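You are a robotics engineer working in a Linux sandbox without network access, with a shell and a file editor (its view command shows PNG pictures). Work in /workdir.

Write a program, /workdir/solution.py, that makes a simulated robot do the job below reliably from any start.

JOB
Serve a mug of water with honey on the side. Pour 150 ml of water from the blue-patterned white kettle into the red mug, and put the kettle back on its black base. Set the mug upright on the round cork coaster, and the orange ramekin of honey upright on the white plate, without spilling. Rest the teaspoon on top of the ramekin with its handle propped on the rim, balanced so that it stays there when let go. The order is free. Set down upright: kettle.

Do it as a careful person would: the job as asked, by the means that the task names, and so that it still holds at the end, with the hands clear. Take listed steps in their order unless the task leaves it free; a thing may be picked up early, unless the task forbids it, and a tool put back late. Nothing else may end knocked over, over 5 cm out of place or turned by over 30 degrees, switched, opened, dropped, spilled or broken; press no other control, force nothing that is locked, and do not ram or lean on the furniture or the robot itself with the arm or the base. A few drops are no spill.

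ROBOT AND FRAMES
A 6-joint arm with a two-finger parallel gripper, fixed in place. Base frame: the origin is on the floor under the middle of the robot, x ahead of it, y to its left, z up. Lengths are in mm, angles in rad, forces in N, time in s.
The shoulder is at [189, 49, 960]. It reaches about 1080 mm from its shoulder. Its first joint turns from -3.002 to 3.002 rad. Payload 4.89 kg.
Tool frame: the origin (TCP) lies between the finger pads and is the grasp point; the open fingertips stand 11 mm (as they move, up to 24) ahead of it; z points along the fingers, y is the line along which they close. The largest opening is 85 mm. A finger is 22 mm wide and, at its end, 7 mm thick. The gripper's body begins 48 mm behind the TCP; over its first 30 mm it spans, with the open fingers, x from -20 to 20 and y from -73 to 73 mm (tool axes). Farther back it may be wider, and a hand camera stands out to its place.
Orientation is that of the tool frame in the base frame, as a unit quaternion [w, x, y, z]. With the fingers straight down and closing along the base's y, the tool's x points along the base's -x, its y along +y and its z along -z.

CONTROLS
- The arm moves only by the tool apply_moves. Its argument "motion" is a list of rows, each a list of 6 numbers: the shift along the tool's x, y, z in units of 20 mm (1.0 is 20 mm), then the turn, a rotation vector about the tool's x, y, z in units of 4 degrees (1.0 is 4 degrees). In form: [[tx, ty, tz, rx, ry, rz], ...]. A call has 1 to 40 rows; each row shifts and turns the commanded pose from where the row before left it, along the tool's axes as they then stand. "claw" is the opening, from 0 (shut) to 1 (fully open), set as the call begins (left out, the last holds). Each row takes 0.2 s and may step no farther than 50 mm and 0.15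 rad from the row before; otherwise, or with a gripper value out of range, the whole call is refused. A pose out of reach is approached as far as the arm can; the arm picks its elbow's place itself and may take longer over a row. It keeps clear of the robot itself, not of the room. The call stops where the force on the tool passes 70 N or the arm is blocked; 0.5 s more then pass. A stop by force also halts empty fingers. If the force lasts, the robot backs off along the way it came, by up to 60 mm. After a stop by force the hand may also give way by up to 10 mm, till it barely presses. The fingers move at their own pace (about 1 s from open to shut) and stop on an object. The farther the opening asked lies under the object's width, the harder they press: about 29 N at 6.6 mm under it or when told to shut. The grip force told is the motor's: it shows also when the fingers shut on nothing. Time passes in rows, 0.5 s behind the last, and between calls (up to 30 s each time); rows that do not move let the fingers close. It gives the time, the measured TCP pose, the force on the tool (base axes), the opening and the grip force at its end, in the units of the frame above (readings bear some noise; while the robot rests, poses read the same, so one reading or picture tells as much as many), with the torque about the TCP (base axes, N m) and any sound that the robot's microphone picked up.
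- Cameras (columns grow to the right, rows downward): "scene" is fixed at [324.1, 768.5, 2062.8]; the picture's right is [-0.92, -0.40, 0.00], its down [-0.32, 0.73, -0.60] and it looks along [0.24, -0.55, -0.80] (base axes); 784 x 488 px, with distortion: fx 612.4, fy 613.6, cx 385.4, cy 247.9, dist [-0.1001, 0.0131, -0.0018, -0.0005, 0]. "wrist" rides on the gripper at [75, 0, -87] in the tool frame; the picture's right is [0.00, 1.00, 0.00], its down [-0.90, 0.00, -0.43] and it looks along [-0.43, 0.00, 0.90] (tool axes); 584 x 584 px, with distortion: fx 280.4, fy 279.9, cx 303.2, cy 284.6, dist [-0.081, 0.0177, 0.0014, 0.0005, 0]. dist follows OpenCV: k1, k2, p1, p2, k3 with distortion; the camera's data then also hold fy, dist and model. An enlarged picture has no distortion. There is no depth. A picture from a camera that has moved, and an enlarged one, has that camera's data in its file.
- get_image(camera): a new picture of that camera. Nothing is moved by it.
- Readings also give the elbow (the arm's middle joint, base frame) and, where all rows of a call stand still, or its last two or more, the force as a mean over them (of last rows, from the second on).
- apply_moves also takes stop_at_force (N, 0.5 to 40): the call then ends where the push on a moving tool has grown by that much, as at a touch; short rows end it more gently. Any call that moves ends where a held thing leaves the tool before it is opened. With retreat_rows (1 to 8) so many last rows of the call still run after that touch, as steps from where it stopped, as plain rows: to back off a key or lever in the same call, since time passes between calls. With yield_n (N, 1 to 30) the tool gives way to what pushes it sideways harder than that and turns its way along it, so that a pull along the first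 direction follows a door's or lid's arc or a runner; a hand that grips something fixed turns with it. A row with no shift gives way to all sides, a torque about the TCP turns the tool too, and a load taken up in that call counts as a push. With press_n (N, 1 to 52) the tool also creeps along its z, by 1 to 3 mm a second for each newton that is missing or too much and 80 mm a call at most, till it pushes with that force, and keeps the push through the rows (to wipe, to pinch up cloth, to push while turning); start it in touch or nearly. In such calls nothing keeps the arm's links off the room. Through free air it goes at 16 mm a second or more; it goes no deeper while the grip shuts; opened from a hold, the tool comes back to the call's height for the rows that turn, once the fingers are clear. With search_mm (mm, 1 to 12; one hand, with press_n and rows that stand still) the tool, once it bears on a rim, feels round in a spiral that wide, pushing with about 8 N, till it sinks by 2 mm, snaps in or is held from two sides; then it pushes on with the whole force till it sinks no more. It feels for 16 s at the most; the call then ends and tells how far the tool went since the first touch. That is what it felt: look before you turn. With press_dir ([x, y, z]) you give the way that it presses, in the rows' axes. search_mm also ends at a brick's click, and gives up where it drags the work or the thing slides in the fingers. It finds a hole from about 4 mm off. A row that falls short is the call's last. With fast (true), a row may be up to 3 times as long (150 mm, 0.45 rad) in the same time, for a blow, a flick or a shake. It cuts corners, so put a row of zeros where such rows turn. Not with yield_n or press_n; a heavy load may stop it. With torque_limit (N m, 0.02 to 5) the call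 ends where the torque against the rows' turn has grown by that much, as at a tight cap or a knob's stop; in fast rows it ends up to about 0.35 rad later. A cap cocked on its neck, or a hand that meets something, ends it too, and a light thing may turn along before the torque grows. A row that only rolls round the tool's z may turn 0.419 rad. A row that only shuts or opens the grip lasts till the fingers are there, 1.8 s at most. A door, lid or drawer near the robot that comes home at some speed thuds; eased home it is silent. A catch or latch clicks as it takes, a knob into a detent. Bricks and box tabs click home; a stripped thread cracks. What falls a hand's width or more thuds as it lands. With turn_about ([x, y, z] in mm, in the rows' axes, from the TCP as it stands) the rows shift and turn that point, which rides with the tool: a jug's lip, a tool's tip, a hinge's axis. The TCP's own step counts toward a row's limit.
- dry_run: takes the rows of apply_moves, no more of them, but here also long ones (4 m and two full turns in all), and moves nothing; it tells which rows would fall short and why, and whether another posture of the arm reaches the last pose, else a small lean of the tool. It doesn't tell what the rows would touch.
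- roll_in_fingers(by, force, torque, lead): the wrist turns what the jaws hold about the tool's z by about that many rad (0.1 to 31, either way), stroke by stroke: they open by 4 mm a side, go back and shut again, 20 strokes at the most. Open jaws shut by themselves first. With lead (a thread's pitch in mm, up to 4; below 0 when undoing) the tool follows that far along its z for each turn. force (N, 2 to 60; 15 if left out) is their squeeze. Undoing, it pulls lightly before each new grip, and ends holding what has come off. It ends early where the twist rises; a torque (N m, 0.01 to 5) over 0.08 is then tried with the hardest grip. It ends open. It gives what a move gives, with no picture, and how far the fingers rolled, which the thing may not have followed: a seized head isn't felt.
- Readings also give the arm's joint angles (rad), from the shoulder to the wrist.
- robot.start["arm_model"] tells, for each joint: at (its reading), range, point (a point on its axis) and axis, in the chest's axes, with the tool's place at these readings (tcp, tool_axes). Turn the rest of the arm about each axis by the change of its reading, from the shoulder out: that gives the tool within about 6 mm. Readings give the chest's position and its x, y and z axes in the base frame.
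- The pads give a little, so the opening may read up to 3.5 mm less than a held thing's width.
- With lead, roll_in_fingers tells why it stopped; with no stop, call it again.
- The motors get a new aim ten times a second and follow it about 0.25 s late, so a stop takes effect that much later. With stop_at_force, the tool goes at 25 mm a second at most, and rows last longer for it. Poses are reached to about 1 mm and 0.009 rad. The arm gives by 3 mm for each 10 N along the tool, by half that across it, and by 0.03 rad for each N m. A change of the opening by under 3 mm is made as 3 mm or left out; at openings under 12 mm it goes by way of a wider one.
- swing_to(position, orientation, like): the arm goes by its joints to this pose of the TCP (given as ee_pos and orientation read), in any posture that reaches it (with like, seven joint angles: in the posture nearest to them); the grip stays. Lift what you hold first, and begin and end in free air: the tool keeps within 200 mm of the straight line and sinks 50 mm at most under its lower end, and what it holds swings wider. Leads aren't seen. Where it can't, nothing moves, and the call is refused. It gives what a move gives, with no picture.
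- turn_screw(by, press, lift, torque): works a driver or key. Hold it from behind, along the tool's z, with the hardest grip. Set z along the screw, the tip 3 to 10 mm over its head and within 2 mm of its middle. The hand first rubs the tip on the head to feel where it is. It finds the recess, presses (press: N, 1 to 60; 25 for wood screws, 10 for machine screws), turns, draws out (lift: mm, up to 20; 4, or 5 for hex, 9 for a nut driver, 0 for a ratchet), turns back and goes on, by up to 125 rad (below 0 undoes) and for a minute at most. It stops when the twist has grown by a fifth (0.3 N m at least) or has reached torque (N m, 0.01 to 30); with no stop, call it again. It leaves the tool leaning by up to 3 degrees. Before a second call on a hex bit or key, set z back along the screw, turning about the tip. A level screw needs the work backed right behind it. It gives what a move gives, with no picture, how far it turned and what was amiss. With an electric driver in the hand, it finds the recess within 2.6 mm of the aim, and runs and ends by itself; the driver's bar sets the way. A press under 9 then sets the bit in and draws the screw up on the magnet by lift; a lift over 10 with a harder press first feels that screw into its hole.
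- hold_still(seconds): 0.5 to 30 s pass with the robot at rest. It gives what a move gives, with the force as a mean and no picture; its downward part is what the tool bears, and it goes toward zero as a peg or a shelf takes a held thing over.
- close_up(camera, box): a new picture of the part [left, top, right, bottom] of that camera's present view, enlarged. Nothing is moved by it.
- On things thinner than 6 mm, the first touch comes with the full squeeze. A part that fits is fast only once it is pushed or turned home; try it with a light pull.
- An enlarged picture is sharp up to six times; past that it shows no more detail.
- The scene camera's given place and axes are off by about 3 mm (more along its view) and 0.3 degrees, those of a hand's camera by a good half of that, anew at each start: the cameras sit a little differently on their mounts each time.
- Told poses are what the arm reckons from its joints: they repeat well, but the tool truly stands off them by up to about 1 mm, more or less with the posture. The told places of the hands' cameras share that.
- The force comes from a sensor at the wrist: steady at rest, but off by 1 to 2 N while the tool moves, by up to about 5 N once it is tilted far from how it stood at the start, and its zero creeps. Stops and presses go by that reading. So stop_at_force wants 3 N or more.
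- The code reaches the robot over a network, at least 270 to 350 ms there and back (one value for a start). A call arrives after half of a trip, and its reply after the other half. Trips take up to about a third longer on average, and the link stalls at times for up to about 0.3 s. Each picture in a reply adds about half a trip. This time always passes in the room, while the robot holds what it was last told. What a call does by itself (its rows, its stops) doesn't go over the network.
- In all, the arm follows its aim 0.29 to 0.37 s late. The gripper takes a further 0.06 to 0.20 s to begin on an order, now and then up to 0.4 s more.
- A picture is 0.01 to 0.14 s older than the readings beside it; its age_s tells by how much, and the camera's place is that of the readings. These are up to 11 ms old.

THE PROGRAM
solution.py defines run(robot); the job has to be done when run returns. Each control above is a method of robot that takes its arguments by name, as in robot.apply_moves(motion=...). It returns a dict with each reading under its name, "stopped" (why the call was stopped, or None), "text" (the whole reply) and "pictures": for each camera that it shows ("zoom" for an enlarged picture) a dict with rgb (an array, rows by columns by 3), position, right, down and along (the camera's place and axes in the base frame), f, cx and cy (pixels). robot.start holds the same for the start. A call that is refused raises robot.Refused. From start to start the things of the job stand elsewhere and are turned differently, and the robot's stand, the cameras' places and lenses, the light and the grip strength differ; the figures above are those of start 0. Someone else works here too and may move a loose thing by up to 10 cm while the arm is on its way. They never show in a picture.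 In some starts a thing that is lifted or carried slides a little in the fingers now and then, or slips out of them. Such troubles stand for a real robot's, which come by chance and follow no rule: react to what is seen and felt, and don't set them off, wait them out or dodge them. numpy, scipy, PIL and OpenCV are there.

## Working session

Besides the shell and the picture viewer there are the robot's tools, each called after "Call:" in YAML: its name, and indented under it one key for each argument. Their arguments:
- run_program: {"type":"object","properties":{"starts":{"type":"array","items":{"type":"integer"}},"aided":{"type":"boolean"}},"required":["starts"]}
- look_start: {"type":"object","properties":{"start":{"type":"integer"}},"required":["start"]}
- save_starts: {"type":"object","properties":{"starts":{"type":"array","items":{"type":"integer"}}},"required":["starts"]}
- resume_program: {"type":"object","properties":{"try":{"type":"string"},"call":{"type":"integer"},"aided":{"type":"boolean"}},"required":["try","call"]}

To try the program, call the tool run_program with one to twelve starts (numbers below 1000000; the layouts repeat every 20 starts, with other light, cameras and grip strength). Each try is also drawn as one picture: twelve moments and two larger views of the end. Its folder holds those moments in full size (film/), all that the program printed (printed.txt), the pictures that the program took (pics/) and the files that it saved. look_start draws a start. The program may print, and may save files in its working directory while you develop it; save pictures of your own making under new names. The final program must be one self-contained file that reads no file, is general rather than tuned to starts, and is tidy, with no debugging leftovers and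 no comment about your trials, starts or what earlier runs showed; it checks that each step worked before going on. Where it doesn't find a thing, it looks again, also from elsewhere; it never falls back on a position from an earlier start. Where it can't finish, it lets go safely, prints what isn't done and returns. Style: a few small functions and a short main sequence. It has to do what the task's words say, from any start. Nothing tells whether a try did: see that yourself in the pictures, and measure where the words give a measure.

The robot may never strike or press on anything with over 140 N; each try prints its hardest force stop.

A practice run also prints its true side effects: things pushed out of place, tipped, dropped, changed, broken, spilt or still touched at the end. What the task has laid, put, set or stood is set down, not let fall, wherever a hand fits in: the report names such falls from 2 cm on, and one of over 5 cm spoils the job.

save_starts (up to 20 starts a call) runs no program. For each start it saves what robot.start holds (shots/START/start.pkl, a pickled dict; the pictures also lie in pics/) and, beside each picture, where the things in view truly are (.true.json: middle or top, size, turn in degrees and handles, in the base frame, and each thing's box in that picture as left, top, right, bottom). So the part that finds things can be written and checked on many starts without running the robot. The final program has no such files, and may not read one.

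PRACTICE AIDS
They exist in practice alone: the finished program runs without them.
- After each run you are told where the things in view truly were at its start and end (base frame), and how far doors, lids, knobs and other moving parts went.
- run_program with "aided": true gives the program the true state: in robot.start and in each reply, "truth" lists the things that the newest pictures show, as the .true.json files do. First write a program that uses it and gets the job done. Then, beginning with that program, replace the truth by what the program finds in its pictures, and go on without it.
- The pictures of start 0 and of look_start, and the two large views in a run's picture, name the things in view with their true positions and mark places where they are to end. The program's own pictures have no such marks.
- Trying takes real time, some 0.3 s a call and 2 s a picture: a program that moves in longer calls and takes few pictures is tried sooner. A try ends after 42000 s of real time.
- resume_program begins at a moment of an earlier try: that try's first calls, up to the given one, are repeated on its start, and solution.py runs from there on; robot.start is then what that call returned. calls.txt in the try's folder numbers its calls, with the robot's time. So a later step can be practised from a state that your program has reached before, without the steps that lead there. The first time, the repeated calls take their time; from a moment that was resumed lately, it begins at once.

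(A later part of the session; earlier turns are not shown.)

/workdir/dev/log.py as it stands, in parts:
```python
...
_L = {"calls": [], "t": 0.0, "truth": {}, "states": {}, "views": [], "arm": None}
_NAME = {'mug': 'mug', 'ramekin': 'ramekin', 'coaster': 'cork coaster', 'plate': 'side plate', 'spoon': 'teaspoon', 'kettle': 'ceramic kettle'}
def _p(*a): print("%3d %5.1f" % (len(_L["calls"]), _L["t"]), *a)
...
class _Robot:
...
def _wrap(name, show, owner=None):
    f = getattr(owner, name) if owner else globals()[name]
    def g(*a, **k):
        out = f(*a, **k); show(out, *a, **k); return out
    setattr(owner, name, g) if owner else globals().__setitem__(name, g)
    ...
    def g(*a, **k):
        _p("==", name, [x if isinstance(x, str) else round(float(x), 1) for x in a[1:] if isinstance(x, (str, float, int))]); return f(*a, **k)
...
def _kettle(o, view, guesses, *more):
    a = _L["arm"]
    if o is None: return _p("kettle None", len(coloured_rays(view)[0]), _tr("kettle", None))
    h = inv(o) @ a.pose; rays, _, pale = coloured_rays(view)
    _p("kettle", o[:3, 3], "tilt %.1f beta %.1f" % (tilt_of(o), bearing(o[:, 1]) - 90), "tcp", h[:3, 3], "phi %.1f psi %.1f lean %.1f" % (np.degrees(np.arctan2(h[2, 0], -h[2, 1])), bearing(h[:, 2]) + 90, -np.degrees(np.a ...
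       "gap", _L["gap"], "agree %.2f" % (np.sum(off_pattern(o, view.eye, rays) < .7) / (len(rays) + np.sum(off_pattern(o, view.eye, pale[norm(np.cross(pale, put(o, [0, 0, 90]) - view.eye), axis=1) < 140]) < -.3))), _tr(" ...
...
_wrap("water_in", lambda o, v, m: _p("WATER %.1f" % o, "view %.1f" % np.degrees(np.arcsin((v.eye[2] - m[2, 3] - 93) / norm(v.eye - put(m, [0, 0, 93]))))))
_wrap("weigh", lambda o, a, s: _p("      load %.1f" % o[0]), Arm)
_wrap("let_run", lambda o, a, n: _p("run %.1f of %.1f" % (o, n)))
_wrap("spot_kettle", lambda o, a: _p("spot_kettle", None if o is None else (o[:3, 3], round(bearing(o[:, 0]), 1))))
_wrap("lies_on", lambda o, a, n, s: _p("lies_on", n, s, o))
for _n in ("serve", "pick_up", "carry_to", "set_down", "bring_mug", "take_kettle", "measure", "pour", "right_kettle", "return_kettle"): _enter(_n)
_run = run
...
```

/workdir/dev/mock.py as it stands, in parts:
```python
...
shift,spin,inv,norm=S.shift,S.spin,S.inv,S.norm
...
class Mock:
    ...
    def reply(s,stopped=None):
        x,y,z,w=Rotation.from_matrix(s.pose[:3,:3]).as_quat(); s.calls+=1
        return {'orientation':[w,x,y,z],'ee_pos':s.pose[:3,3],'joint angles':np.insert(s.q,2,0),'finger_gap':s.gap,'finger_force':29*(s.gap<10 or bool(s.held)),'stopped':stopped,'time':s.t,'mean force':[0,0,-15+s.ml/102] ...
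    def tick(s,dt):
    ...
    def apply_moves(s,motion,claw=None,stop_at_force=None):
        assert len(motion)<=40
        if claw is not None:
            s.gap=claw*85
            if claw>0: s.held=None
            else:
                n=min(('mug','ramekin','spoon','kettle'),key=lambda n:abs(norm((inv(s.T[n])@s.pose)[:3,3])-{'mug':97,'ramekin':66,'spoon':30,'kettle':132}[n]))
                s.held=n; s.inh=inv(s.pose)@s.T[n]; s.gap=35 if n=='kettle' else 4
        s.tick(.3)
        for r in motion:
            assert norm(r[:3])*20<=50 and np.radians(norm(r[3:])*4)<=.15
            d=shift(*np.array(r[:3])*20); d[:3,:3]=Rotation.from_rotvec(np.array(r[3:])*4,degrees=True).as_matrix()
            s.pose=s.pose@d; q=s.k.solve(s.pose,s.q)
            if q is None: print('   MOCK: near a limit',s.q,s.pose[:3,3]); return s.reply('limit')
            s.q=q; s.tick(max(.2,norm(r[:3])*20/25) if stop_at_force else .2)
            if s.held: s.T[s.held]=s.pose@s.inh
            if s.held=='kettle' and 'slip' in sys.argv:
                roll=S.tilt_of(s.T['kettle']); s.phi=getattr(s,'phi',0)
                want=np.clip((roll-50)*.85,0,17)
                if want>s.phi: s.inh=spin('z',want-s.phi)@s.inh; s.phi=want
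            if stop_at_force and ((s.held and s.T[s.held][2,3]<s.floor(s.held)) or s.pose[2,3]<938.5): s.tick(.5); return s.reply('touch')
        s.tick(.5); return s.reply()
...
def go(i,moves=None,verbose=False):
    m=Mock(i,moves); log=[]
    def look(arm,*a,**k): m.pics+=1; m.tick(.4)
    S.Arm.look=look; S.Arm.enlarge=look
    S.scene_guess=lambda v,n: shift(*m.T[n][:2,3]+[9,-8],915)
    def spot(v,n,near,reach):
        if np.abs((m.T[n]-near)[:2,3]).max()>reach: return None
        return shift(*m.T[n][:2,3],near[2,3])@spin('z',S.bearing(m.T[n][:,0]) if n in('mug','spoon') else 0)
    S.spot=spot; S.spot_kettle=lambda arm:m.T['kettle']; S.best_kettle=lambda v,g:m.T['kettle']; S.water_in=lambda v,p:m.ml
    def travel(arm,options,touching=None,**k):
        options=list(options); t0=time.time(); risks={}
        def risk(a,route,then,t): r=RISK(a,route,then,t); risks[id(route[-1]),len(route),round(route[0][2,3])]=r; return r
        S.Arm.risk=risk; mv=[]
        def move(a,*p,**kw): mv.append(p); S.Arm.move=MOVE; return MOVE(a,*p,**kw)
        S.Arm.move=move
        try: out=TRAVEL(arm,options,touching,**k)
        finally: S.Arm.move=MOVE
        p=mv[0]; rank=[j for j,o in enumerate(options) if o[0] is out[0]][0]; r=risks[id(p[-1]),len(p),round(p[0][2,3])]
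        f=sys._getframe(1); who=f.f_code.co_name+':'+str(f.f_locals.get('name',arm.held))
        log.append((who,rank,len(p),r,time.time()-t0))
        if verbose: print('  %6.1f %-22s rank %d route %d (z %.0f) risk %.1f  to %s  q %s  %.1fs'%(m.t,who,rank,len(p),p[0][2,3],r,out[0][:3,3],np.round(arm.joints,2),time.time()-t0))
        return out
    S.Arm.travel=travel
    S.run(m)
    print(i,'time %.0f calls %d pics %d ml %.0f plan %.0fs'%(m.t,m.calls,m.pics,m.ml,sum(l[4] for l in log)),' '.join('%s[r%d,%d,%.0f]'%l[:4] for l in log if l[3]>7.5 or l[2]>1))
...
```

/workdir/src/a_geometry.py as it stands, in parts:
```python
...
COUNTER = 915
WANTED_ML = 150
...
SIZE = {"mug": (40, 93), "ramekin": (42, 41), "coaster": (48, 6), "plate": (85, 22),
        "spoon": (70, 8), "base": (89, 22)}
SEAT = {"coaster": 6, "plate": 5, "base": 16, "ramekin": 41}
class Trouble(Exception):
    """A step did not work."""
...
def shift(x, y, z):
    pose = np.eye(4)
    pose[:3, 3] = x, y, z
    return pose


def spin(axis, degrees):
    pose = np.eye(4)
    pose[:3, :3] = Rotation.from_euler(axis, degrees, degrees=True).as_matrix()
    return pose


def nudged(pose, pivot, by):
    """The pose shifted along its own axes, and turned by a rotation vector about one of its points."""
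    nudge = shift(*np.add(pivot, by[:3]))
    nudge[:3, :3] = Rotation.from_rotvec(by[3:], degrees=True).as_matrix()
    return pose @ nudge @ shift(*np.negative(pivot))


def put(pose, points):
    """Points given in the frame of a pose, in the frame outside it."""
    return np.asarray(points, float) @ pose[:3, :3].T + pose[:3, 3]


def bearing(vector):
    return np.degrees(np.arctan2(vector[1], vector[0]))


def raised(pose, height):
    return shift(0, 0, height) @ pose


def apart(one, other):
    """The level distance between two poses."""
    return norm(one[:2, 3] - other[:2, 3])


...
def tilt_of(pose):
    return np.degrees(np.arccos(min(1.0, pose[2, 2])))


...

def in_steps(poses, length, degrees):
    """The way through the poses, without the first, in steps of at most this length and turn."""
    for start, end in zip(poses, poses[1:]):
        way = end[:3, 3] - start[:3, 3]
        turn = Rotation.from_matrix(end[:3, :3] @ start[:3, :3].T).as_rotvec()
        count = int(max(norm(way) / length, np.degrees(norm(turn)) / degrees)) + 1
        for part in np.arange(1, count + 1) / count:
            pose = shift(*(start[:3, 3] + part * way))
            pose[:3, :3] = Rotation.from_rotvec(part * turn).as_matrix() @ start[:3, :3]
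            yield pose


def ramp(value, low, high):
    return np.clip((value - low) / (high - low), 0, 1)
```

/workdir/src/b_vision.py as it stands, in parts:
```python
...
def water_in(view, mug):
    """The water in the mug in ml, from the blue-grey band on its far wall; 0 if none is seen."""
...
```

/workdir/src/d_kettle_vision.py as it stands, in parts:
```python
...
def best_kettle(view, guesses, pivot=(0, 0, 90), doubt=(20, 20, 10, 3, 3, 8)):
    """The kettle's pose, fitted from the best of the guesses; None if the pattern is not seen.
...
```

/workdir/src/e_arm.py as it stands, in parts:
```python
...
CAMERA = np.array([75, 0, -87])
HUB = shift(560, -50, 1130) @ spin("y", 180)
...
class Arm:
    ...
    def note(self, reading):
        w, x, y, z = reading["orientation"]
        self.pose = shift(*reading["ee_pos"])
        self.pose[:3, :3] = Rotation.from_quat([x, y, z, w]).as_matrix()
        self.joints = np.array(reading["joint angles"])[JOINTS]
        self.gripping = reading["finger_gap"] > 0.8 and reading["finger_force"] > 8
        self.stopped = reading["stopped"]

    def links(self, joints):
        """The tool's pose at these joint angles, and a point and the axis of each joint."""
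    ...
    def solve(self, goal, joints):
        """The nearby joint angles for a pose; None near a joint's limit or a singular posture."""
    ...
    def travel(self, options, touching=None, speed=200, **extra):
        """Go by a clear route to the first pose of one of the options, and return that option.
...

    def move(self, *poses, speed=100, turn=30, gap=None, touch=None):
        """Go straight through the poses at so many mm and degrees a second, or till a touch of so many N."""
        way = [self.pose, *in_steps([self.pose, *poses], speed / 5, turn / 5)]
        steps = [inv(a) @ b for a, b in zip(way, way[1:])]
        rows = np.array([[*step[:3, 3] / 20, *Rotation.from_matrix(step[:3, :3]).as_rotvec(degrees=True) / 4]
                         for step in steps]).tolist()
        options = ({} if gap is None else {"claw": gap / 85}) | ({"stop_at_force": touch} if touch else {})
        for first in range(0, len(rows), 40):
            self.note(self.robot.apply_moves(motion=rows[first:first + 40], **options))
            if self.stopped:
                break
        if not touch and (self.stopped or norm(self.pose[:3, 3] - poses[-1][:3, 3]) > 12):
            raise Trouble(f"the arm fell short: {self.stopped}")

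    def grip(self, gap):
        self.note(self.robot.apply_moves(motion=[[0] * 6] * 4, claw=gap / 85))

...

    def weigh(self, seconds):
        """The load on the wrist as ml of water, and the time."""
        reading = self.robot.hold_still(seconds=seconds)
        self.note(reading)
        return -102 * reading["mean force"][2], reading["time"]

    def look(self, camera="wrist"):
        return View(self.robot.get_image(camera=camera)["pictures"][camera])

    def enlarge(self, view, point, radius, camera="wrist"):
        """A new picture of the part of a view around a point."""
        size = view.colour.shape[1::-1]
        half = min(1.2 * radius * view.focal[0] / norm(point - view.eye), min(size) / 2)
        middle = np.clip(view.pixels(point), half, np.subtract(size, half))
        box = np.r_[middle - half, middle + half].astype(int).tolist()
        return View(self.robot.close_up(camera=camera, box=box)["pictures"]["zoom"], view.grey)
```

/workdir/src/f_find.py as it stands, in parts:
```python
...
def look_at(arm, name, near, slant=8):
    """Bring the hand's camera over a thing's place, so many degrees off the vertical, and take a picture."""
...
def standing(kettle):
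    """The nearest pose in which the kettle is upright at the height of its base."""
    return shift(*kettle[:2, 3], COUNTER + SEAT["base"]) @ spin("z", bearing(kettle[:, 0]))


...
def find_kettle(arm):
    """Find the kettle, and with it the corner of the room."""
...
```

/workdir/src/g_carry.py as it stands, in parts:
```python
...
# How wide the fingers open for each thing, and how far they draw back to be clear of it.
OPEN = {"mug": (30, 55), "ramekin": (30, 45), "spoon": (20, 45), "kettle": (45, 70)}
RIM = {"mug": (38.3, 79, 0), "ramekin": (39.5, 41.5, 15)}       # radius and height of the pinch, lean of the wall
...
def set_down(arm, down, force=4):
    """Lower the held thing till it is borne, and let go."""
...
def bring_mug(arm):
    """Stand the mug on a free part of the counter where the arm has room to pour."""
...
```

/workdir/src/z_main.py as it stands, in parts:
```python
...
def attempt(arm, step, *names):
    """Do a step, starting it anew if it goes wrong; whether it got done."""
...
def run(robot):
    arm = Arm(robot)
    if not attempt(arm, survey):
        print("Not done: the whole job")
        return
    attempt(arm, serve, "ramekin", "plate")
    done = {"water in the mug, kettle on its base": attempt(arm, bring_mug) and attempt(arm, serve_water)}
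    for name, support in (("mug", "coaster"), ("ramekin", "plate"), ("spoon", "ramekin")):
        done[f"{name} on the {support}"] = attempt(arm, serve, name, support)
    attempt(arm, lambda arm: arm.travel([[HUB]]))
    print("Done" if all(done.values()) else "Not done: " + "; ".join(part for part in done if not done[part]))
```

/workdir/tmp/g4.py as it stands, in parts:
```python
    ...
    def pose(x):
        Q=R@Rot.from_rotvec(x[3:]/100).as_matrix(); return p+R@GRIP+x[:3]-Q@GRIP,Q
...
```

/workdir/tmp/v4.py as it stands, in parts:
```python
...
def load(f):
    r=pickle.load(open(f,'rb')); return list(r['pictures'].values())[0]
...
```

```bash
cd /workdir && python3 - <<'E'
import pickle,glob,json
names={}
for f in glob.glob('runs/*/log.pkl'):
    L=pickle.load(open(f,'rb'))
    if not isinstance(L,dict) or 'calls' not in L: continue
    for c in L['calls']:
        t=c[2].get('truth')
        if t is None: continue
        t=t['things'] if isinstance(t,dict) else t
        for x in t: names.setdefault(x['name'],x)
for f in glob.glob('shots/*/pics/*.true.json'):
    for x in json.load(open(f))['things']: names.setdefault(x['name'],x)
for k,v in names.items(): print(k,v)
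E
```

```text
ceramic kettle {'name': 'ceramic kettle', 'centre': [1028.0, -40.0, 1020.0], 'size': [261.0, 154.0, 178.0], 'yaw': -143.0, 'tilt': 0, 'foot_top_z': [931.0, 1109.0], 'handles': [[934.0, -111.0, 1046.0]]}
mug {'name': 'mug', 'centre': [706.0, 313.0, 962.0], 'size': [119.0, 80.0, 93.0], 'yaw': 75.0, 'tilt': 0, 'foot_top_z': [915.0, 1008.0], 'handles': [[720.0, 364.0, 968.0]]}
cork coaster {'name': 'cork coaster', 'centre': [509.0, 55.0, 918.0], 'size': [96.0, 96.0, 6.0], 'yaw': 27.0, 'tilt': 0, 'foot_top_z': [915.0, 921.0]}
ramekin {'name': 'ramekin', 'centre': [597.0, -348.0, 941.0], 'size': [84.0, 80.0, 41.0], 'yaw': -162.0, 'tilt': 0, 'foot_top_z': [920.0, 961.0]}
side plate {'name': 'side plate', 'centre': [594.0, -349.0, 927.0], 'size': [170.0, 170.0, 24.0], 'yaw': 59.0, 'tilt': 0, 'foot_top_z': [915.0, 939.0]}
teaspoon {'name': 'teaspoon', 'centre': [453.0, -101.0, 919.0], 'size': [27.0, 140.0, 8.0], 'yaw': 147.0, 'tilt': 0, 'foot_top_z': [915.0, 923.0]}
kettle base {'name': 'kettle base', 'centre': [1034.0, -35.0, 926.0], 'size': [177.0, 177.0, 23.0], 'yaw': -143.0, 'tilt': 0, 'foot_top_z': [915.0, 938.0]}
kettle lid {'name': 'kettle lid', 'centre': [1032.0, -37.0, 1113.0], 'handles': [[1045.0, -27.0, 1136.0]], 'moves': 'turns', 'axis': [0.6, -0.8, 0.0], 'pivot': [981.0, -75.0, 1113.0], 'now': -0.0, 'shut_open': [0.0, 82.0]}
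kettle base cord {'name': 'kettle base cord', 'centre': [1078.0, 149.0, 952.0], 'corners': [[1106.0, 19.0, 923.0], [1080.0, 211.0, 977.0], [1077.0, 208.0, 941.0], [1106.0, 19.0, 923.0]], 'top_z': 1070.0}
kettle base plug {'name': 'kettle base plug', 'centre': [1089.0, 212.0, 1100.0], 'size': [36.0, 40.0, 43.0], 'yaw': -45.0, 'tilt': 90, 'foot_top_z': [1080.0, 1120.0]}
sink light switch {'name': 'sink light switch', 'centre': [869.0, -475.0, 1107.0], 'handles': [[865.0, -470.0, 1109.0]], 'moves': 'turns', 'axis': [0.71, 0.71, 0.0], 'pivot': [875.0, -481.0, 1104.0], 'now': 40.0, 'shut_open': [0.0, 40.0]}
cake fork {'name': 'cake fork', 'centre': [431.0, 177.0, 919.0], 'size': [24.0, 145.0, 8.0], 'yaw': -45.0, 'tilt': 0, 'foot_top_z': [915.0, 923.0]}
faucet spout {'name': 'faucet spout', 'centre': [358.0, -722.0, 1248.0], 'handles': [[324.0, -652.0, 1190.0]], 'moves': 'turns', 'axis': [0.0, 0.0, 1.0], 'pivot': [397.0, -805.0, 0.0], 'now': 0.0, 'shut_open': [-35.0, 70.0]}
```

View /workdir/runs/013_start0/film.png

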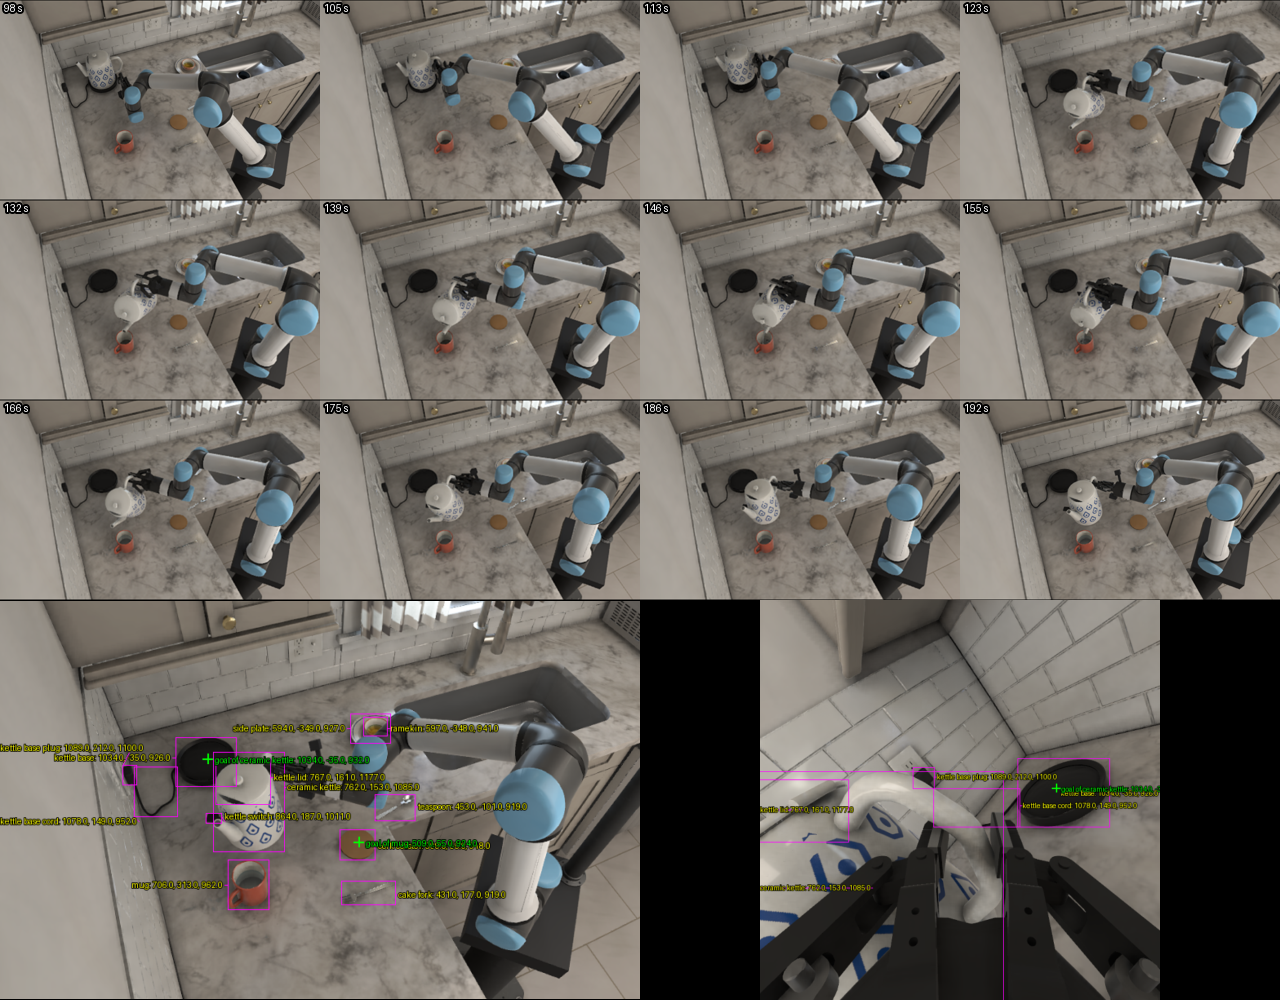

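```bash
cd /workdir && python3 - <<'E'
import pickle,glob,json
for run in ('013_start0','009_start0'):
  try: L=pickle.load(open(f'runs/{run}/log.pkl','rb'))
  except Exception as e: print(e); continue
  if not isinstance(L,dict) or 'calls' not in L: print(type(L)); continue
  for i,c in enumerate(L['calls']):
    t=c[2].get('truth')
    if t is None or not c[2].get('pictures'): continue
    t=t['things'] if isinstance(t,dict) else t
    d={x['name']:x for x in t}
    print(i,d.get('ceramic kettle',{}).get('tilt'),d.get('kettle lid',{}).get('now'),d.get('kettle switch',{}).get('now'),end=' | ')
  print()
E
python3 - <<'E'
from PIL import Image
ims=[Image.open('/workdir/runs/013_start0/film/'+n) for n in ('02_113s.png','07_155s.png','08_166s.png','11_192s.png')]
print(ims[0].size)
w,h=ims[0].size
out=Image.new('RGB',(1200,900))
for i,im in enumerate(ims):
    c=im.crop((int(w*.15),int(h*.2),int(w*.55),int(h*.8))).resize((600,450),Image.LANCZOS); out.paste(c,(i%2*600,i//2*450))
out.save('/workdir/tmp/a.png')
E
```

```text
4 0 -0.0 None | 6 1 -0.0 None | 8 29 -0.0 None | 10 41 -0.0 None | 12 47 -0.0 None | 14 53 -0.0 None | 16 59 -0.0 None | 18 60 -0.0 None | 20 62 -0.0 None | 22 64 -0.0 None | 24 68 -0.0 None | 26 71 -0.0 None | 28 74 -0.0 None | 30 76 -0.0 None | 32 77 -0.0 None | 34 80 -0.0 None | 36 81 -0.0 None | 38 63 -0.0 None | 40 56 -0.0 None | 42 40 -0.0 None | 44 31 -0.0 None | 46 27 -0.0 None | 48 22 -0.0 None | 50 14 -0.0 None | 52 3 -0.0 None | 54 3 -0.0 None | 56 5 -0.0 None | 58 2 -0.0 None | 60 4 -0.0 None | 
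[Errno 2] No such file or directory: 'runs/009_start0/log.pkl'
(640, 400)
```

View /workdir/tmp/a.png

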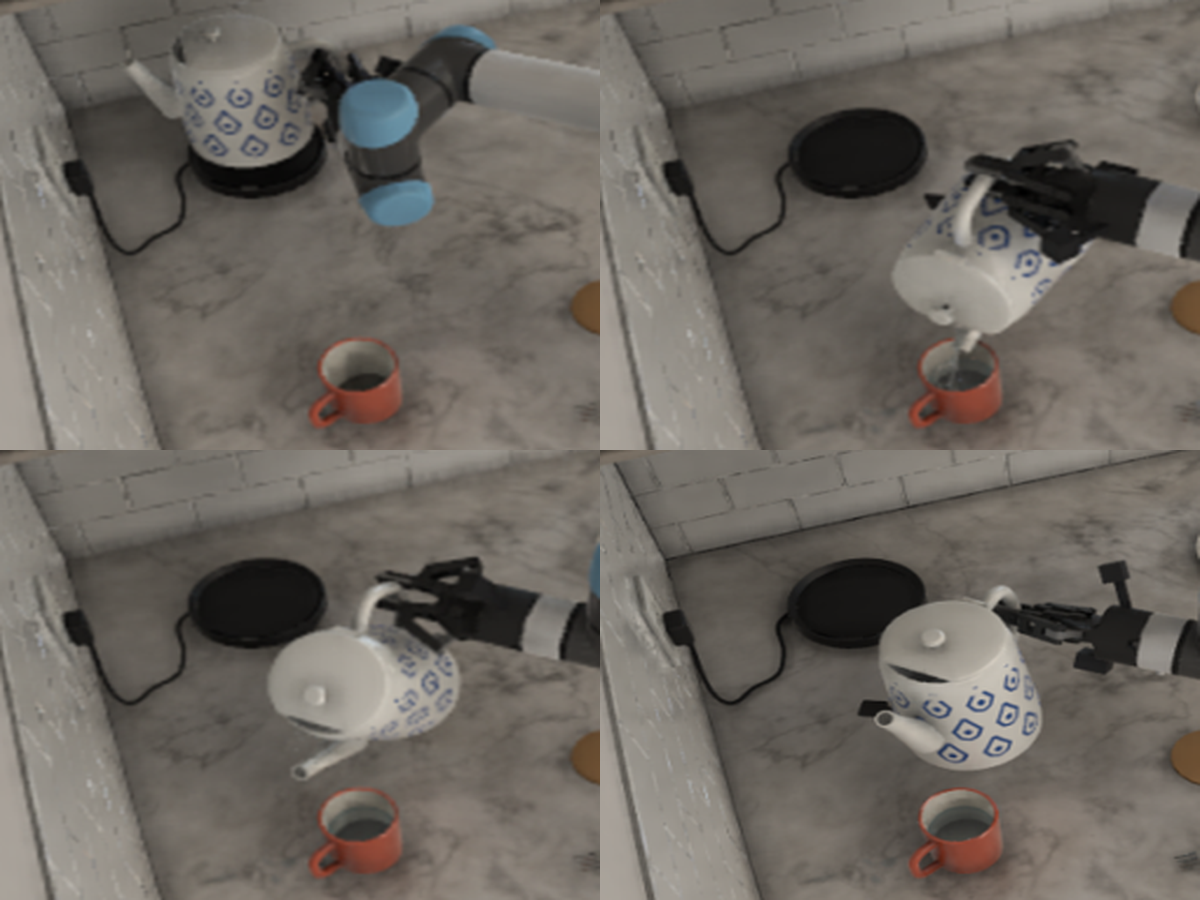

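```bash
cd /workdir && cp -r src src_old1 && cat > src/h_pour.py <<'E'


# ---------------------------------------------------------------- the kettle
# It hangs from its handle like a pendulum, so the fingers stay level, and the camera tells how it sits in them.

PAST_KETTLE = np.array([-0.534, 0.413, 0.738])      # a line of sight of the hand's camera that stays free
POUR_HEADINGS = (105, 90, 120, 75, 135, 60, 45)
FOOT, MIDDLE = (0, 0, 0), (0, 0, 90)
CARRY_TILT = 20


def turn_wrist(arm, level):
    """Take the posture for a level hand, or that for a hand that points down."""
    if (arm.joints[4] < 0) != level:
        down = arm.solve(HUB, arm.zero)
        flipped = np.r_[down[:3], down[3] - np.pi / 2, -0.5, 0.8]
        arm.travel([[arm.links(down if level else flipped)[0]]])
        arm.swing(flipped if level else down)


def level_hand(heading, roll):
    """A hand that comes from the left of a kettle with this heading of its spout."""
    return spin("z", heading) @ spin("y", roll) @ spin("x", 90) @ spin("z", 180)


def heading_of(hand):
    return bearing(hand[:, 2]) + 90


def pitch_of(kettle):
    return bearing([kettle[2, 2], -kettle[2, 0]])


def holding(arm, point, place, heading, tilt):
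    """The hand's pose that tilts the kettle so far, with one of its points at a place."""
    up = arm.in_hand[:3, 2]
    hand = level_hand(heading, bearing([-up[1], up[0]]) + tilt)
    return shift(*(place - put(hand @ arm.in_hand, point))) @ hand


def track(arm):
    """Look how the kettle sits in the hand, for it swings and turns in the fingers."""
    pivot = inv(arm.in_hand)[:3, 3]
    guesses = [nudged(arm.pose @ arm.in_hand, pivot, (0, 0, 0, swing, tilt, swing))
               for tilt, swing in product((0, -12, 12, -24, 24), (0, 8, -8))]
    kettle = best_kettle(arm.look(), guesses, pivot, (2, 2, 4, 6, 8, 6))
    if kettle is None or not arm.gripping:
        raise Trouble("the kettle is not in the hand")
    arm.in_hand = inv(arm.pose) @ kettle
    return kettle


def take_kettle(arm):
    """Lift the kettle with one finger through its handle; its weight in g."""
    find_kettle(arm)
    turn_wrist(arm, level=True)
    before = arm.things["kettle"]
    grips = [before @ shift(-122, 0, 116) @ level_hand(askew, 55) @ shift(0, 0, -2) for askew in (5, 10, 15)]
    _, grip, _ = arm.travel(([grip @ shift(0, 0, -70), grip, raised(grip, 70)] for grip in grips),
                            touching="kettle", gap=OPEN["kettle"][0])
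    tare, _ = arm.weigh()
    kettle = best_kettle(arm.look(), [before])
    if kettle is None or apart(kettle, before) > 25:
        raise Trouble("the kettle has moved")
    kettle = standing(kettle)
    grip = kettle @ inv(before) @ grip
    arm.things.update(kettle=kettle, base=raised(kettle, -SEAT["base"]))
    arm.held, arm.in_hand = "kettle", inv(grip) @ kettle
    arm.move(grip @ shift(0, 0, -45))
    arm.move(grip, touch=8)
    if arm.stopped:
        raise Trouble("the fingers did not get astride the kettle's handle")
    arm.grip(0)
    arm.move(raised(arm.pose, 45), speed=20)
    load, _ = arm.weigh()
    kettle = track(arm)
    arm.move(holding(arm, MIDDLE, put(kettle, MIDDLE) + (-20, 0, 30), heading_of(grip), CARRY_TILT), speed=70, turn=15)
    track(arm)
    return load - tare


def peek(arm, name, headings):
    """Look past the held kettle whether a thing is still in its place, and follow it if it is not."""
    def hand_for(heading):
        hand = holding(arm, FOOT, np.zeros(3), heading, CARRY_TILT)
        ray, top = hand[:3, :3] @ PAST_KETTLE, put(before, (0, 0, SIZE[name][1]))
        return shift(*(top + ray * (COUNTER + 315 - top[2]) / ray[2] - put(hand, CAMERA))) @ hand

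    for _ in range(3):
        before = arm.things[name]
        arm.travel(([hand_for(heading)] for heading in headings), speed=120, turn=18)
        track(arm)
        now = spot(arm.look(), name, before, 130)
        if now is None or apart(now, before) < 10:
            return now is not None
        arm.things[name] = shift(*(now - before)[:3, 3]) @ before
    return False


def pouring(arm, heading, tilt):
    """The hand's pose for the tilted kettle, with its spout as low over the mug as its body allows."""
    height = 93 + np.interp(tilt, [20, 45, 55, 62, 70, 75], [190, 135, 80, 32, 16, 12])
    place = arm.things["mug"][:3, 3] + put(spin("z", heading), (-14, 0, height))
    return holding(arm, SPOUT, place, heading, tilt)


def let_run(arm, pose, amount):
    """Tilt to a pose and rest while water runs, till this amount is out or the flow ebbs; how much has run.

    The scale's zero jumps with every move, so only changes at rest are used, and the flow
    is reckoned back to the move and on to the next one.
    """
    readings = [arm.weigh(pose)]
    track(arm)
    while True:
        readings.append(arm.weigh())
        loads, times = np.array(readings).T
        flows = -np.diff(loads) / np.diff(times)
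        run = 1.5 * flows[0] + loads[0] - loads[-1] + 1.5 * flows[-1]
        if run + flows[-1] > amount or flows[-1] < 2.5:
            return run


def pour(arm, amount, weight):
    """Tilt the kettle step by step till about this amount has run; the heavier it is, the sooner that begins."""
    if not peek(arm, "mug", POUR_HEADINGS):
        raise Trouble("the mug is not in its place")
    start, *_ = arm.travel(([pouring(arm, heading, tilt) for tilt in (CARRY_TILT, 45, 62, 80, 105)]
                            for heading in POUR_HEADINGS), touching="mug", speed=120, turn=18)
    heading, dry, poured = heading_of(start), 66 - (weight - 1550) / 25, 0
    for _ in range(60):
        tilt = pitch_of(arm.pose @ arm.in_hand)
        if tilt < dry - 1:
            arm.move(pouring(arm, heading, min(tilt + (18 if tilt < 35 else 9), dry + 2)), speed=70, turn=15)
            track(arm)
        else:
            run = let_run(arm, pouring(arm, heading, tilt + np.clip((amount - poured) / 35, 1, 2.5)), amount - poured)
            poured += run if poured or run > 8 else 0
        if poured > amount - 5 or tilt > 100:
            return


def right_kettle(arm):
    """Tilt the kettle back for carrying, around its middle and rising."""
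    for _ in range(6):
        kettle = arm.pose @ arm.in_hand
        if pitch_of(kettle) < CARRY_TILT + 5:
            return
        tilt = max(CARRY_TILT - 3, pitch_of(kettle) - 25)
        arm.move(holding(arm, MIDDLE, put(kettle, MIDDLE) + (0, 0, 20), heading_of(arm.pose), tilt), speed=90, turn=20)
        track(arm)


def return_kettle(arm):
    right_kettle(arm)
    turn = bearing(arm.things["kettle"][:, 0])
    peek(arm, "base", turn + np.array([50, 65, 35, 80]))
    home = put(arm.things["base"], (0, 0, SEAT["base"]))
    over, *_ = arm.travel(([holding(arm, FOOT, home + (0, 0, rise), turn + askew, tilt)
                            for rise, tilt in ((75, CARRY_TILT), (50, 0), (0, 0))]
                           for askew in (5, 12, 19, 26)), speed=120, turn=18)
    for rise in (55, 40, 25, 20, 20, 20, 20):
        arm.move(holding(arm, FOOT, home + (0, 0, rise), heading_of(over), -1), speed=50, turn=12)
        kettle = track(arm)
        if rise == 20 and norm(kettle[:2, 3] - home[:2]) < 2.5 and abs(pitch_of(kettle)) < 1.5:
            break
    set_down(arm, shift(*(home - kettle[:3, 3])) @ arm.pose, force=10)
    kettle = best_kettle(arm.look(), [standing(kettle)])
    if kettle is None or tilt_of(kettle) > 2.5 or norm(kettle[:3, 3] - home) > 8:
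        raise Trouble("the kettle does not stand on its base")
    turn_wrist(arm, level=False)


def measure(arm):
    """Look into the mug from the side; how many ml it holds."""
    mug = arm.things["mug"]
    view = arm.enlarge(look_at(arm, "mug", mug, slant=32), put(mug, (0, 0, 70)), 65)
    mug = spot(view, "mug", mug, 8)
    if mug is None:
        raise Trouble("the mug has moved")
    return water_in(view, mug)


def serve_water(arm):
    """Pour by the scale, rather too little than too much, and make up for what the level then shows to be missing."""
    bring_mug(arm)
    for _ in range(4):
        missing = WANTED_ML - measure(arm)
        if missing < 10:
            return
        pour(arm, min(missing, 143), take_kettle(arm))
        return_kettle(arm)
    raise Trouble("the mug does not fill")
E
python3 - <<'E'
import re
p='/workdir/src/a_geometry.py'; s=open(p).read()
old=s[s.index('def in_steps'):s.index('def ramp')]
new='''def in_steps(poses, length, degrees):
    """The way through the poses, without the first, in steps of at most this length and turn.

    The turn about the vertical is kept apart from the rest, so that what is level at both ends stays level.
    """
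    for start, end in zip(poses, poses[1:]):
        way = end[:3, 3] - start[:3, 3]
        _, _, z, w = Rotation.from_matrix((end @ inv(start))[:3, :3]).as_quat(canonical=True)
        yaw = 2 * bearing([w, z])
        rest = Rotation.from_matrix((spin("z", -yaw) @ end @ inv(start))[:3, :3]).as_rotvec(degrees=True)
        count = int(max(norm(way) / length, norm([yaw, *rest]) / degrees)) + 1
        for part in np.arange(1, count + 1) / count:
            turn = spin("z", part * yaw) @ nudged(np.eye(4), (0, 0, 0), (0, 0, 0, *(part * rest)))
            yield shift(*(start[:3, 3] + part * way)) @ turn @ shift(*-start[:3, 3]) @ start


'''
s=s.replace(old,new); open(p,'w').write(s)

p='/workdir/src/e_arm.py'; s=open(p).read()
old=s[s.index('    def move(self'):s.index('    def grip(self')]
new='''    def rows(self, poses, speed, turn):
        """The rows that go straight through the poses at so many mm and degrees a second."""
        way = [self.pose, *in_steps([self.pose, *poses], speed / 5, turn / 5)]
        steps = [inv(a) @ b for a, b in zip(way, way[1:])]
        return np.array([[*step[:3, 3] / 20, *Rotation.from_matrix(step[:3, :3]).as_rotvec(degrees=True) / 4]
                         for step in steps]).tolist()

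    def move(self, *poses, speed=100, turn=30, gap=None, touch=None):
        """Go through the poses, or till a touch of so many N."""
        rows = self.rows(poses, speed, turn)
        options = ({} if gap is None else {"claw": gap / 85}) | ({"stop_at_force": touch} if touch else {})
        for first in range(0, len(rows), 40):
            self.note(self.robot.apply_moves(motion=rows[first:first + 40], **options))
            if self.stopped:
                break
        if not touch and (self.stopped or norm(self.pose[:3, 3] - poses[-1][:3, 3]) > 12):
            raise Trouble(f"the arm fell short: {self.stopped}")

'''
s=s.replace(old,new)
old=s[s.index('    def weigh(self'):s.index('    def look(self')]
new='''    def weigh(self, *poses):
        """Go through the poses, if any, and rest; the load on the wrist in g, and the time."""
        reading = self.robot.apply_moves(motion=self.rows(poses, 70, 15) + [[0] * 6] * 5)
        self.note(reading)
        if self.stopped:
            raise Trouble(f"the arm fell short: {self.stopped}")
        return -102 * reading["mean force"][2], reading["time"]

'''
s=s.replace(old,new); open(p,'w').write(s)

p='/workdir/src/g_carry.py'; s=open(p).read()
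s=s.replace('"kettle": (45, 70)','"kettle": (54, 70)'); open(p,'w').write(s)

p='/workdir/src/z_main.py'; s=open(p).read()
s=s.replace('attempt(arm, bring_mug) and attempt(arm, serve_water)','attempt(arm, serve_water)'); open(p,'w').write(s)

p='/workdir/dev/log.py'; s=open(p).read()
s=s.replace('''_wrap("weigh", lambda o, a, s: _p("      load %.1f" % o[0]), Arm)
_wrap("let_run", lambda o, a, n: _p("run %.1f of %.1f" % (o, n)))''','''_wrap("weigh", lambda o, a, *s: _p("      load %.1f" % o[0], "roll %.2f" % bearing([-a.pose[2, 1], a.pose[2, 0]]), "moved" if s else ""), Arm)
_wrap("let_run", lambda o, a, p, n: _p("run %.1f of %.1f" % (o, n)))''')
s=s.replace('"tilt %.1f beta %.1f" % (tilt_of(o), bearing(o[:, 1]) - 90)','"tilt %.1f pitch %.1f beta %.1f" % (tilt_of(o), pitch_of(o), (bearing(o[:, 1]) - 90) % 360)')
s=s.replace('"take_kettle", "measure"','"take_kettle", "peek", "measure"')
s=s.replace("'kettle': 'ceramic kettle'}","'kettle': 'ceramic kettle', 'base': 'kettle base'}")
open(p,'w').write(s)

p='/workdir/dev/mock.py'; s=open(p).read()
s=s.replace("S.best_kettle=lambda v,g:m.T['kettle']","S.best_kettle=lambda v,g,*a:m.T['kettle']")
s=s.replace("""want=np.clip((roll-50)*.85,0,17)
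                if want>s.phi: s.inh=spin('z',want-s.phi)@s.inh; s.phi=want""","""lo=np.interp(roll,[35,55,68],[0,14,29]); hi=np.interp(roll,[0,30,62],[-3,14,29]); want=s.phi+.5*(np.clip(s.phi,min(lo,hi),max(lo,hi))-s.phi)
                s.inh=spin('z',want-s.phi)@s.inh; s.phi=want""")
s=s.replace("'kettle':132}","'kettle':168}").replace("s.held=n; s.inh","s.phi=0; s.held=n; s.inh").replace("-15+s.ml/102","(-15.2+s.ml/102)*(s.held=='kettle')")
open(p,'w').write(s)
E
time python3 dev/mock.py 0 v slip
```

```text
     6.2 look_at:mug            rank 0 route 1 (z 1208) risk 0.0  to [ 632.7  341.5 1208.2]  q [ 0.3  0.4  0.9  1.3  1.6 -0.2]  0.0s
    11.0 look_at:plate          rank 6 route 1 (z 1137) risk 0.0  to [ 573.  -337.3 1137. ]  q [-0.8  0.1  1.6  2.   1.5 -0.2]  0.3s
    13.2 look_at:ramekin        rank 0 route 1 (z 1156) risk 0.0  to [ 597.2 -158.8 1156.2]  q [-0.5  0.1  1.4  1.5  1.6 -0.2]  0.0s
    15.2 pick_up:ramekin        rank 0 route 1 (z 1018) risk 0.0  to [ 566.5 -100.5 1018.2]  q [-0.3  0.1  1.8  1.9  1.8 -0.1]  0.0s
    25.6 carry_to:ramekin       rank 0 route 1 (z 998) risk 0.0  to [ 636.  -392.8  998.2]  q [-0.7  0.5  1.3  1.9  1.8 -0.1]  0.0s
    35.8 look_at:plate          rank 0 route 1 (z 1137) risk 0.0  to [ 623.  -368.  1137.2]  q [-0.8  0.4  1.1  1.5  1.6 -0.2]  0.0s
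    39.2 look_at:coaster        rank 0 route 1 (z 1121) risk 0.0  to [ 552.5   50.5 1121.2]  q [-0.2 -0.   1.7  1.6  1.6 -0.3]  0.0s
    42.0 look_at:mug            rank 0 route 1 (z 1208) risk 0.0  to [ 623.4  350.  1208.2]  q [ 0.3  0.4  0.9  1.3  1.6 -0.2]  0.0s
    43.4 look_at:mug            rank 0 route 1 (z 1208) risk 0.0  to [ 623.4  350.  1208.2]  q [ 0.3  0.4  0.9  1.3  1.6 -0.2]  0.0s
    45.6 pick_up:mug            rank 0 route 1 (z 1056) risk 0.0  to [ 614.2  299.2 1056. ]  q [ 0.3  0.3  1.4  1.7  1.6 -0.3]  0.0s
    54.2 bring_mug:mug          rank 0 route 1 (z 1034) risk 0.0  to [ 716.9  261.5 1034. ]  q [ 0.2  0.5  1.2  1.7  1.6 -0.2]  0.0s
    62.4 look_at:mug            rank 0 route 1 (z 1208) risk 0.0  to [ 732.3  310.8 1208.2]  q [ 0.2  0.7  0.4  1.1  1.6 -0.2]  0.0s
    64.6 look_at:mug            rank 0 route 1 (z 1205) risk 0.0  to [ 655.7  275.4 1205. ]  q [ 0.2  0.1  1.4  2.   1.5 -0.2]  0.0s
    68.0 find_kettle:None       rank 0 route 1 (z 1130) risk 0.0  to [ 560.  -50. 1130.]  q [-0.6 -0.3  2.4  3.   1.  -0.4]  0.0s
    71.0 turn_wrist:None        rank 0 route 1 (z 1130) risk 0.0  to [ 560.  -50. 1130.]  q [-0.4 -0.   1.6  1.6  1.6 -0.4]  0.0s
    78.1 take_kettle:None       rank 2 route 1 (z 1047) risk 8.5  to [ 879.   -65.2 1047. ]  q [-0.1  0.7  1.3  0.4 -2.2  0.6]  0.2s
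   101.1 peek:mug               rank 0 route 3 (z 1231) risk 0.0  to [ 501.7  359.2 1157.6]  q [ 0.6 -0.1  2.   0.3 -1.9  0.3]  0.3s
   105.7 pour:kettle            rank 1 route 1 (z 1231) risk 0.0  to [ 634.9   40.3 1230.7]  q [-0.3 -0.2  1.9  0.1 -1.3  0.3]  0.1s
   192.5 peek:base              rank 3 route 1 (z 1155) risk 0.0  to [ 662.5   14.3 1155. ]  q [-0.6  0.   1.9  0.3 -0.5  0. ]  0.1s
   198.3 return_kettle:kettle   rank 0 route 1 (z 1155) risk 0.0  to [ 957.9  -58.7 1155.3]  q [-0.   0.9  0.5 -0.1 -2.4  0.1]  0.0s
   216.7 turn_wrist:None        rank 0 route 1 (z 1272) risk 0.0  to [ 652.   141.7 1271.9]  q [-0.4 -0.   1.6  0.  -0.5  0.8]  0.0s
   222.8 look_at:mug            rank 0 route 1 (z 1205) risk 0.0  to [ 655.7  275.4 1205. ]  q [ 0.2  0.1  1.4  2.   1.5 -0.2]  0.0s
   225.8 look_at:coaster        rank 0 route 1 (z 1121) risk 0.0  to [ 543.4   59.2 1121.2]  q [-0.2 -0.1  1.7  1.6  1.6 -0.3]  0.0s
   228.8 look_at:mug            rank 0 route 1 (z 1208) risk 0.0  to [ 732.3  310.8 1208.2]  q [ 0.2  0.7  0.4  1.1  1.6 -0.2]  0.0s
   231.0 pick_up:mug            rank 0 route 1 (z 1056) risk 0.0  to [ 716.9  261.5 1056. ]  q [ 0.2  0.5  1.2  1.7  1.6 -0.2]  0.0s
   240.4 carry_to:mug           rank 0 route 1 (z 1034) risk 0.0  to [ 556.4  120.2 1034. ]  q [-0.   0.   1.8  1.9  1.6 -0.1]  0.0s
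   250.6 look_at:coaster        rank 0 route 1 (z 1120) risk 0.0  to [ 466.4   49.8 1119.6]  q [-0.3 -0.5  2.1  2.   1.4 -0.4]  0.0s
   254.2 look_at:plate          rank 0 route 1 (z 1137) risk 0.0  to [ 623.  -368.  1137.2]  q [-0.8  0.4  1.1  1.5  1.6 -0.2]  0.0s
   255.6 look_at:ramekin        rank 0 route 1 (z 1161) risk 0.0  to [ 623.  -368.  1161.2]  q [-0.8  0.4  1.   1.4  1.6 -0.2]  0.0s
   257.8 look_at:spoon          rank 0 route 1 (z 1123) risk 0.0  to [ 545.2 -199.2 1123.2]  q [-0.7  0.   1.6  1.6  1.6 -0.3]  0.0s
   259.6 look_at:spoon          rank 0 route 1 (z 1123) risk 0.0  to [ 486.5 -109.6 1123.2]  q [-0.6 -0.2  1.8  1.6  1.6 -0.3]  0.0s
   263.2 pick_up:spoon          rank 0 route 1 (z 992) risk 0.0  to [ 444.3 -114.4  992. ]  q [-0.6 -0.2  2.1  1.9  1.6 -1.6]  0.0s
   277.1 carry_to:spoon         rank 3 route 1 (z 1006) risk 0.0  to [ 649.1 -321.1 1006. ]  q [-0.7  0.4  1.4  1.8  1.6 -1.2]  0.0s
   289.7 look_at:ramekin        rank 0 route 1 (z 1161) risk 0.0  to [ 623.  -368.  1161.2]  q [-0.8  0.4  1.   1.4  1.6 -0.2]  0.0s
   292.7 <lambda>:None          rank 0 route 1 (z 1130) risk 0.0  to [ 560.  -50. 1130.]  q [-0.4 -0.   1.6  1.6  1.6 -0.4]  0.0s
Done
0 time 293 calls 126 pics 62 ml 157 plan 1s take_kettle:None[r2,1,8] peek:mug[r0,3,0]
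real	0m2.213s
user	0m2.176s
sys	0m0.126s
```

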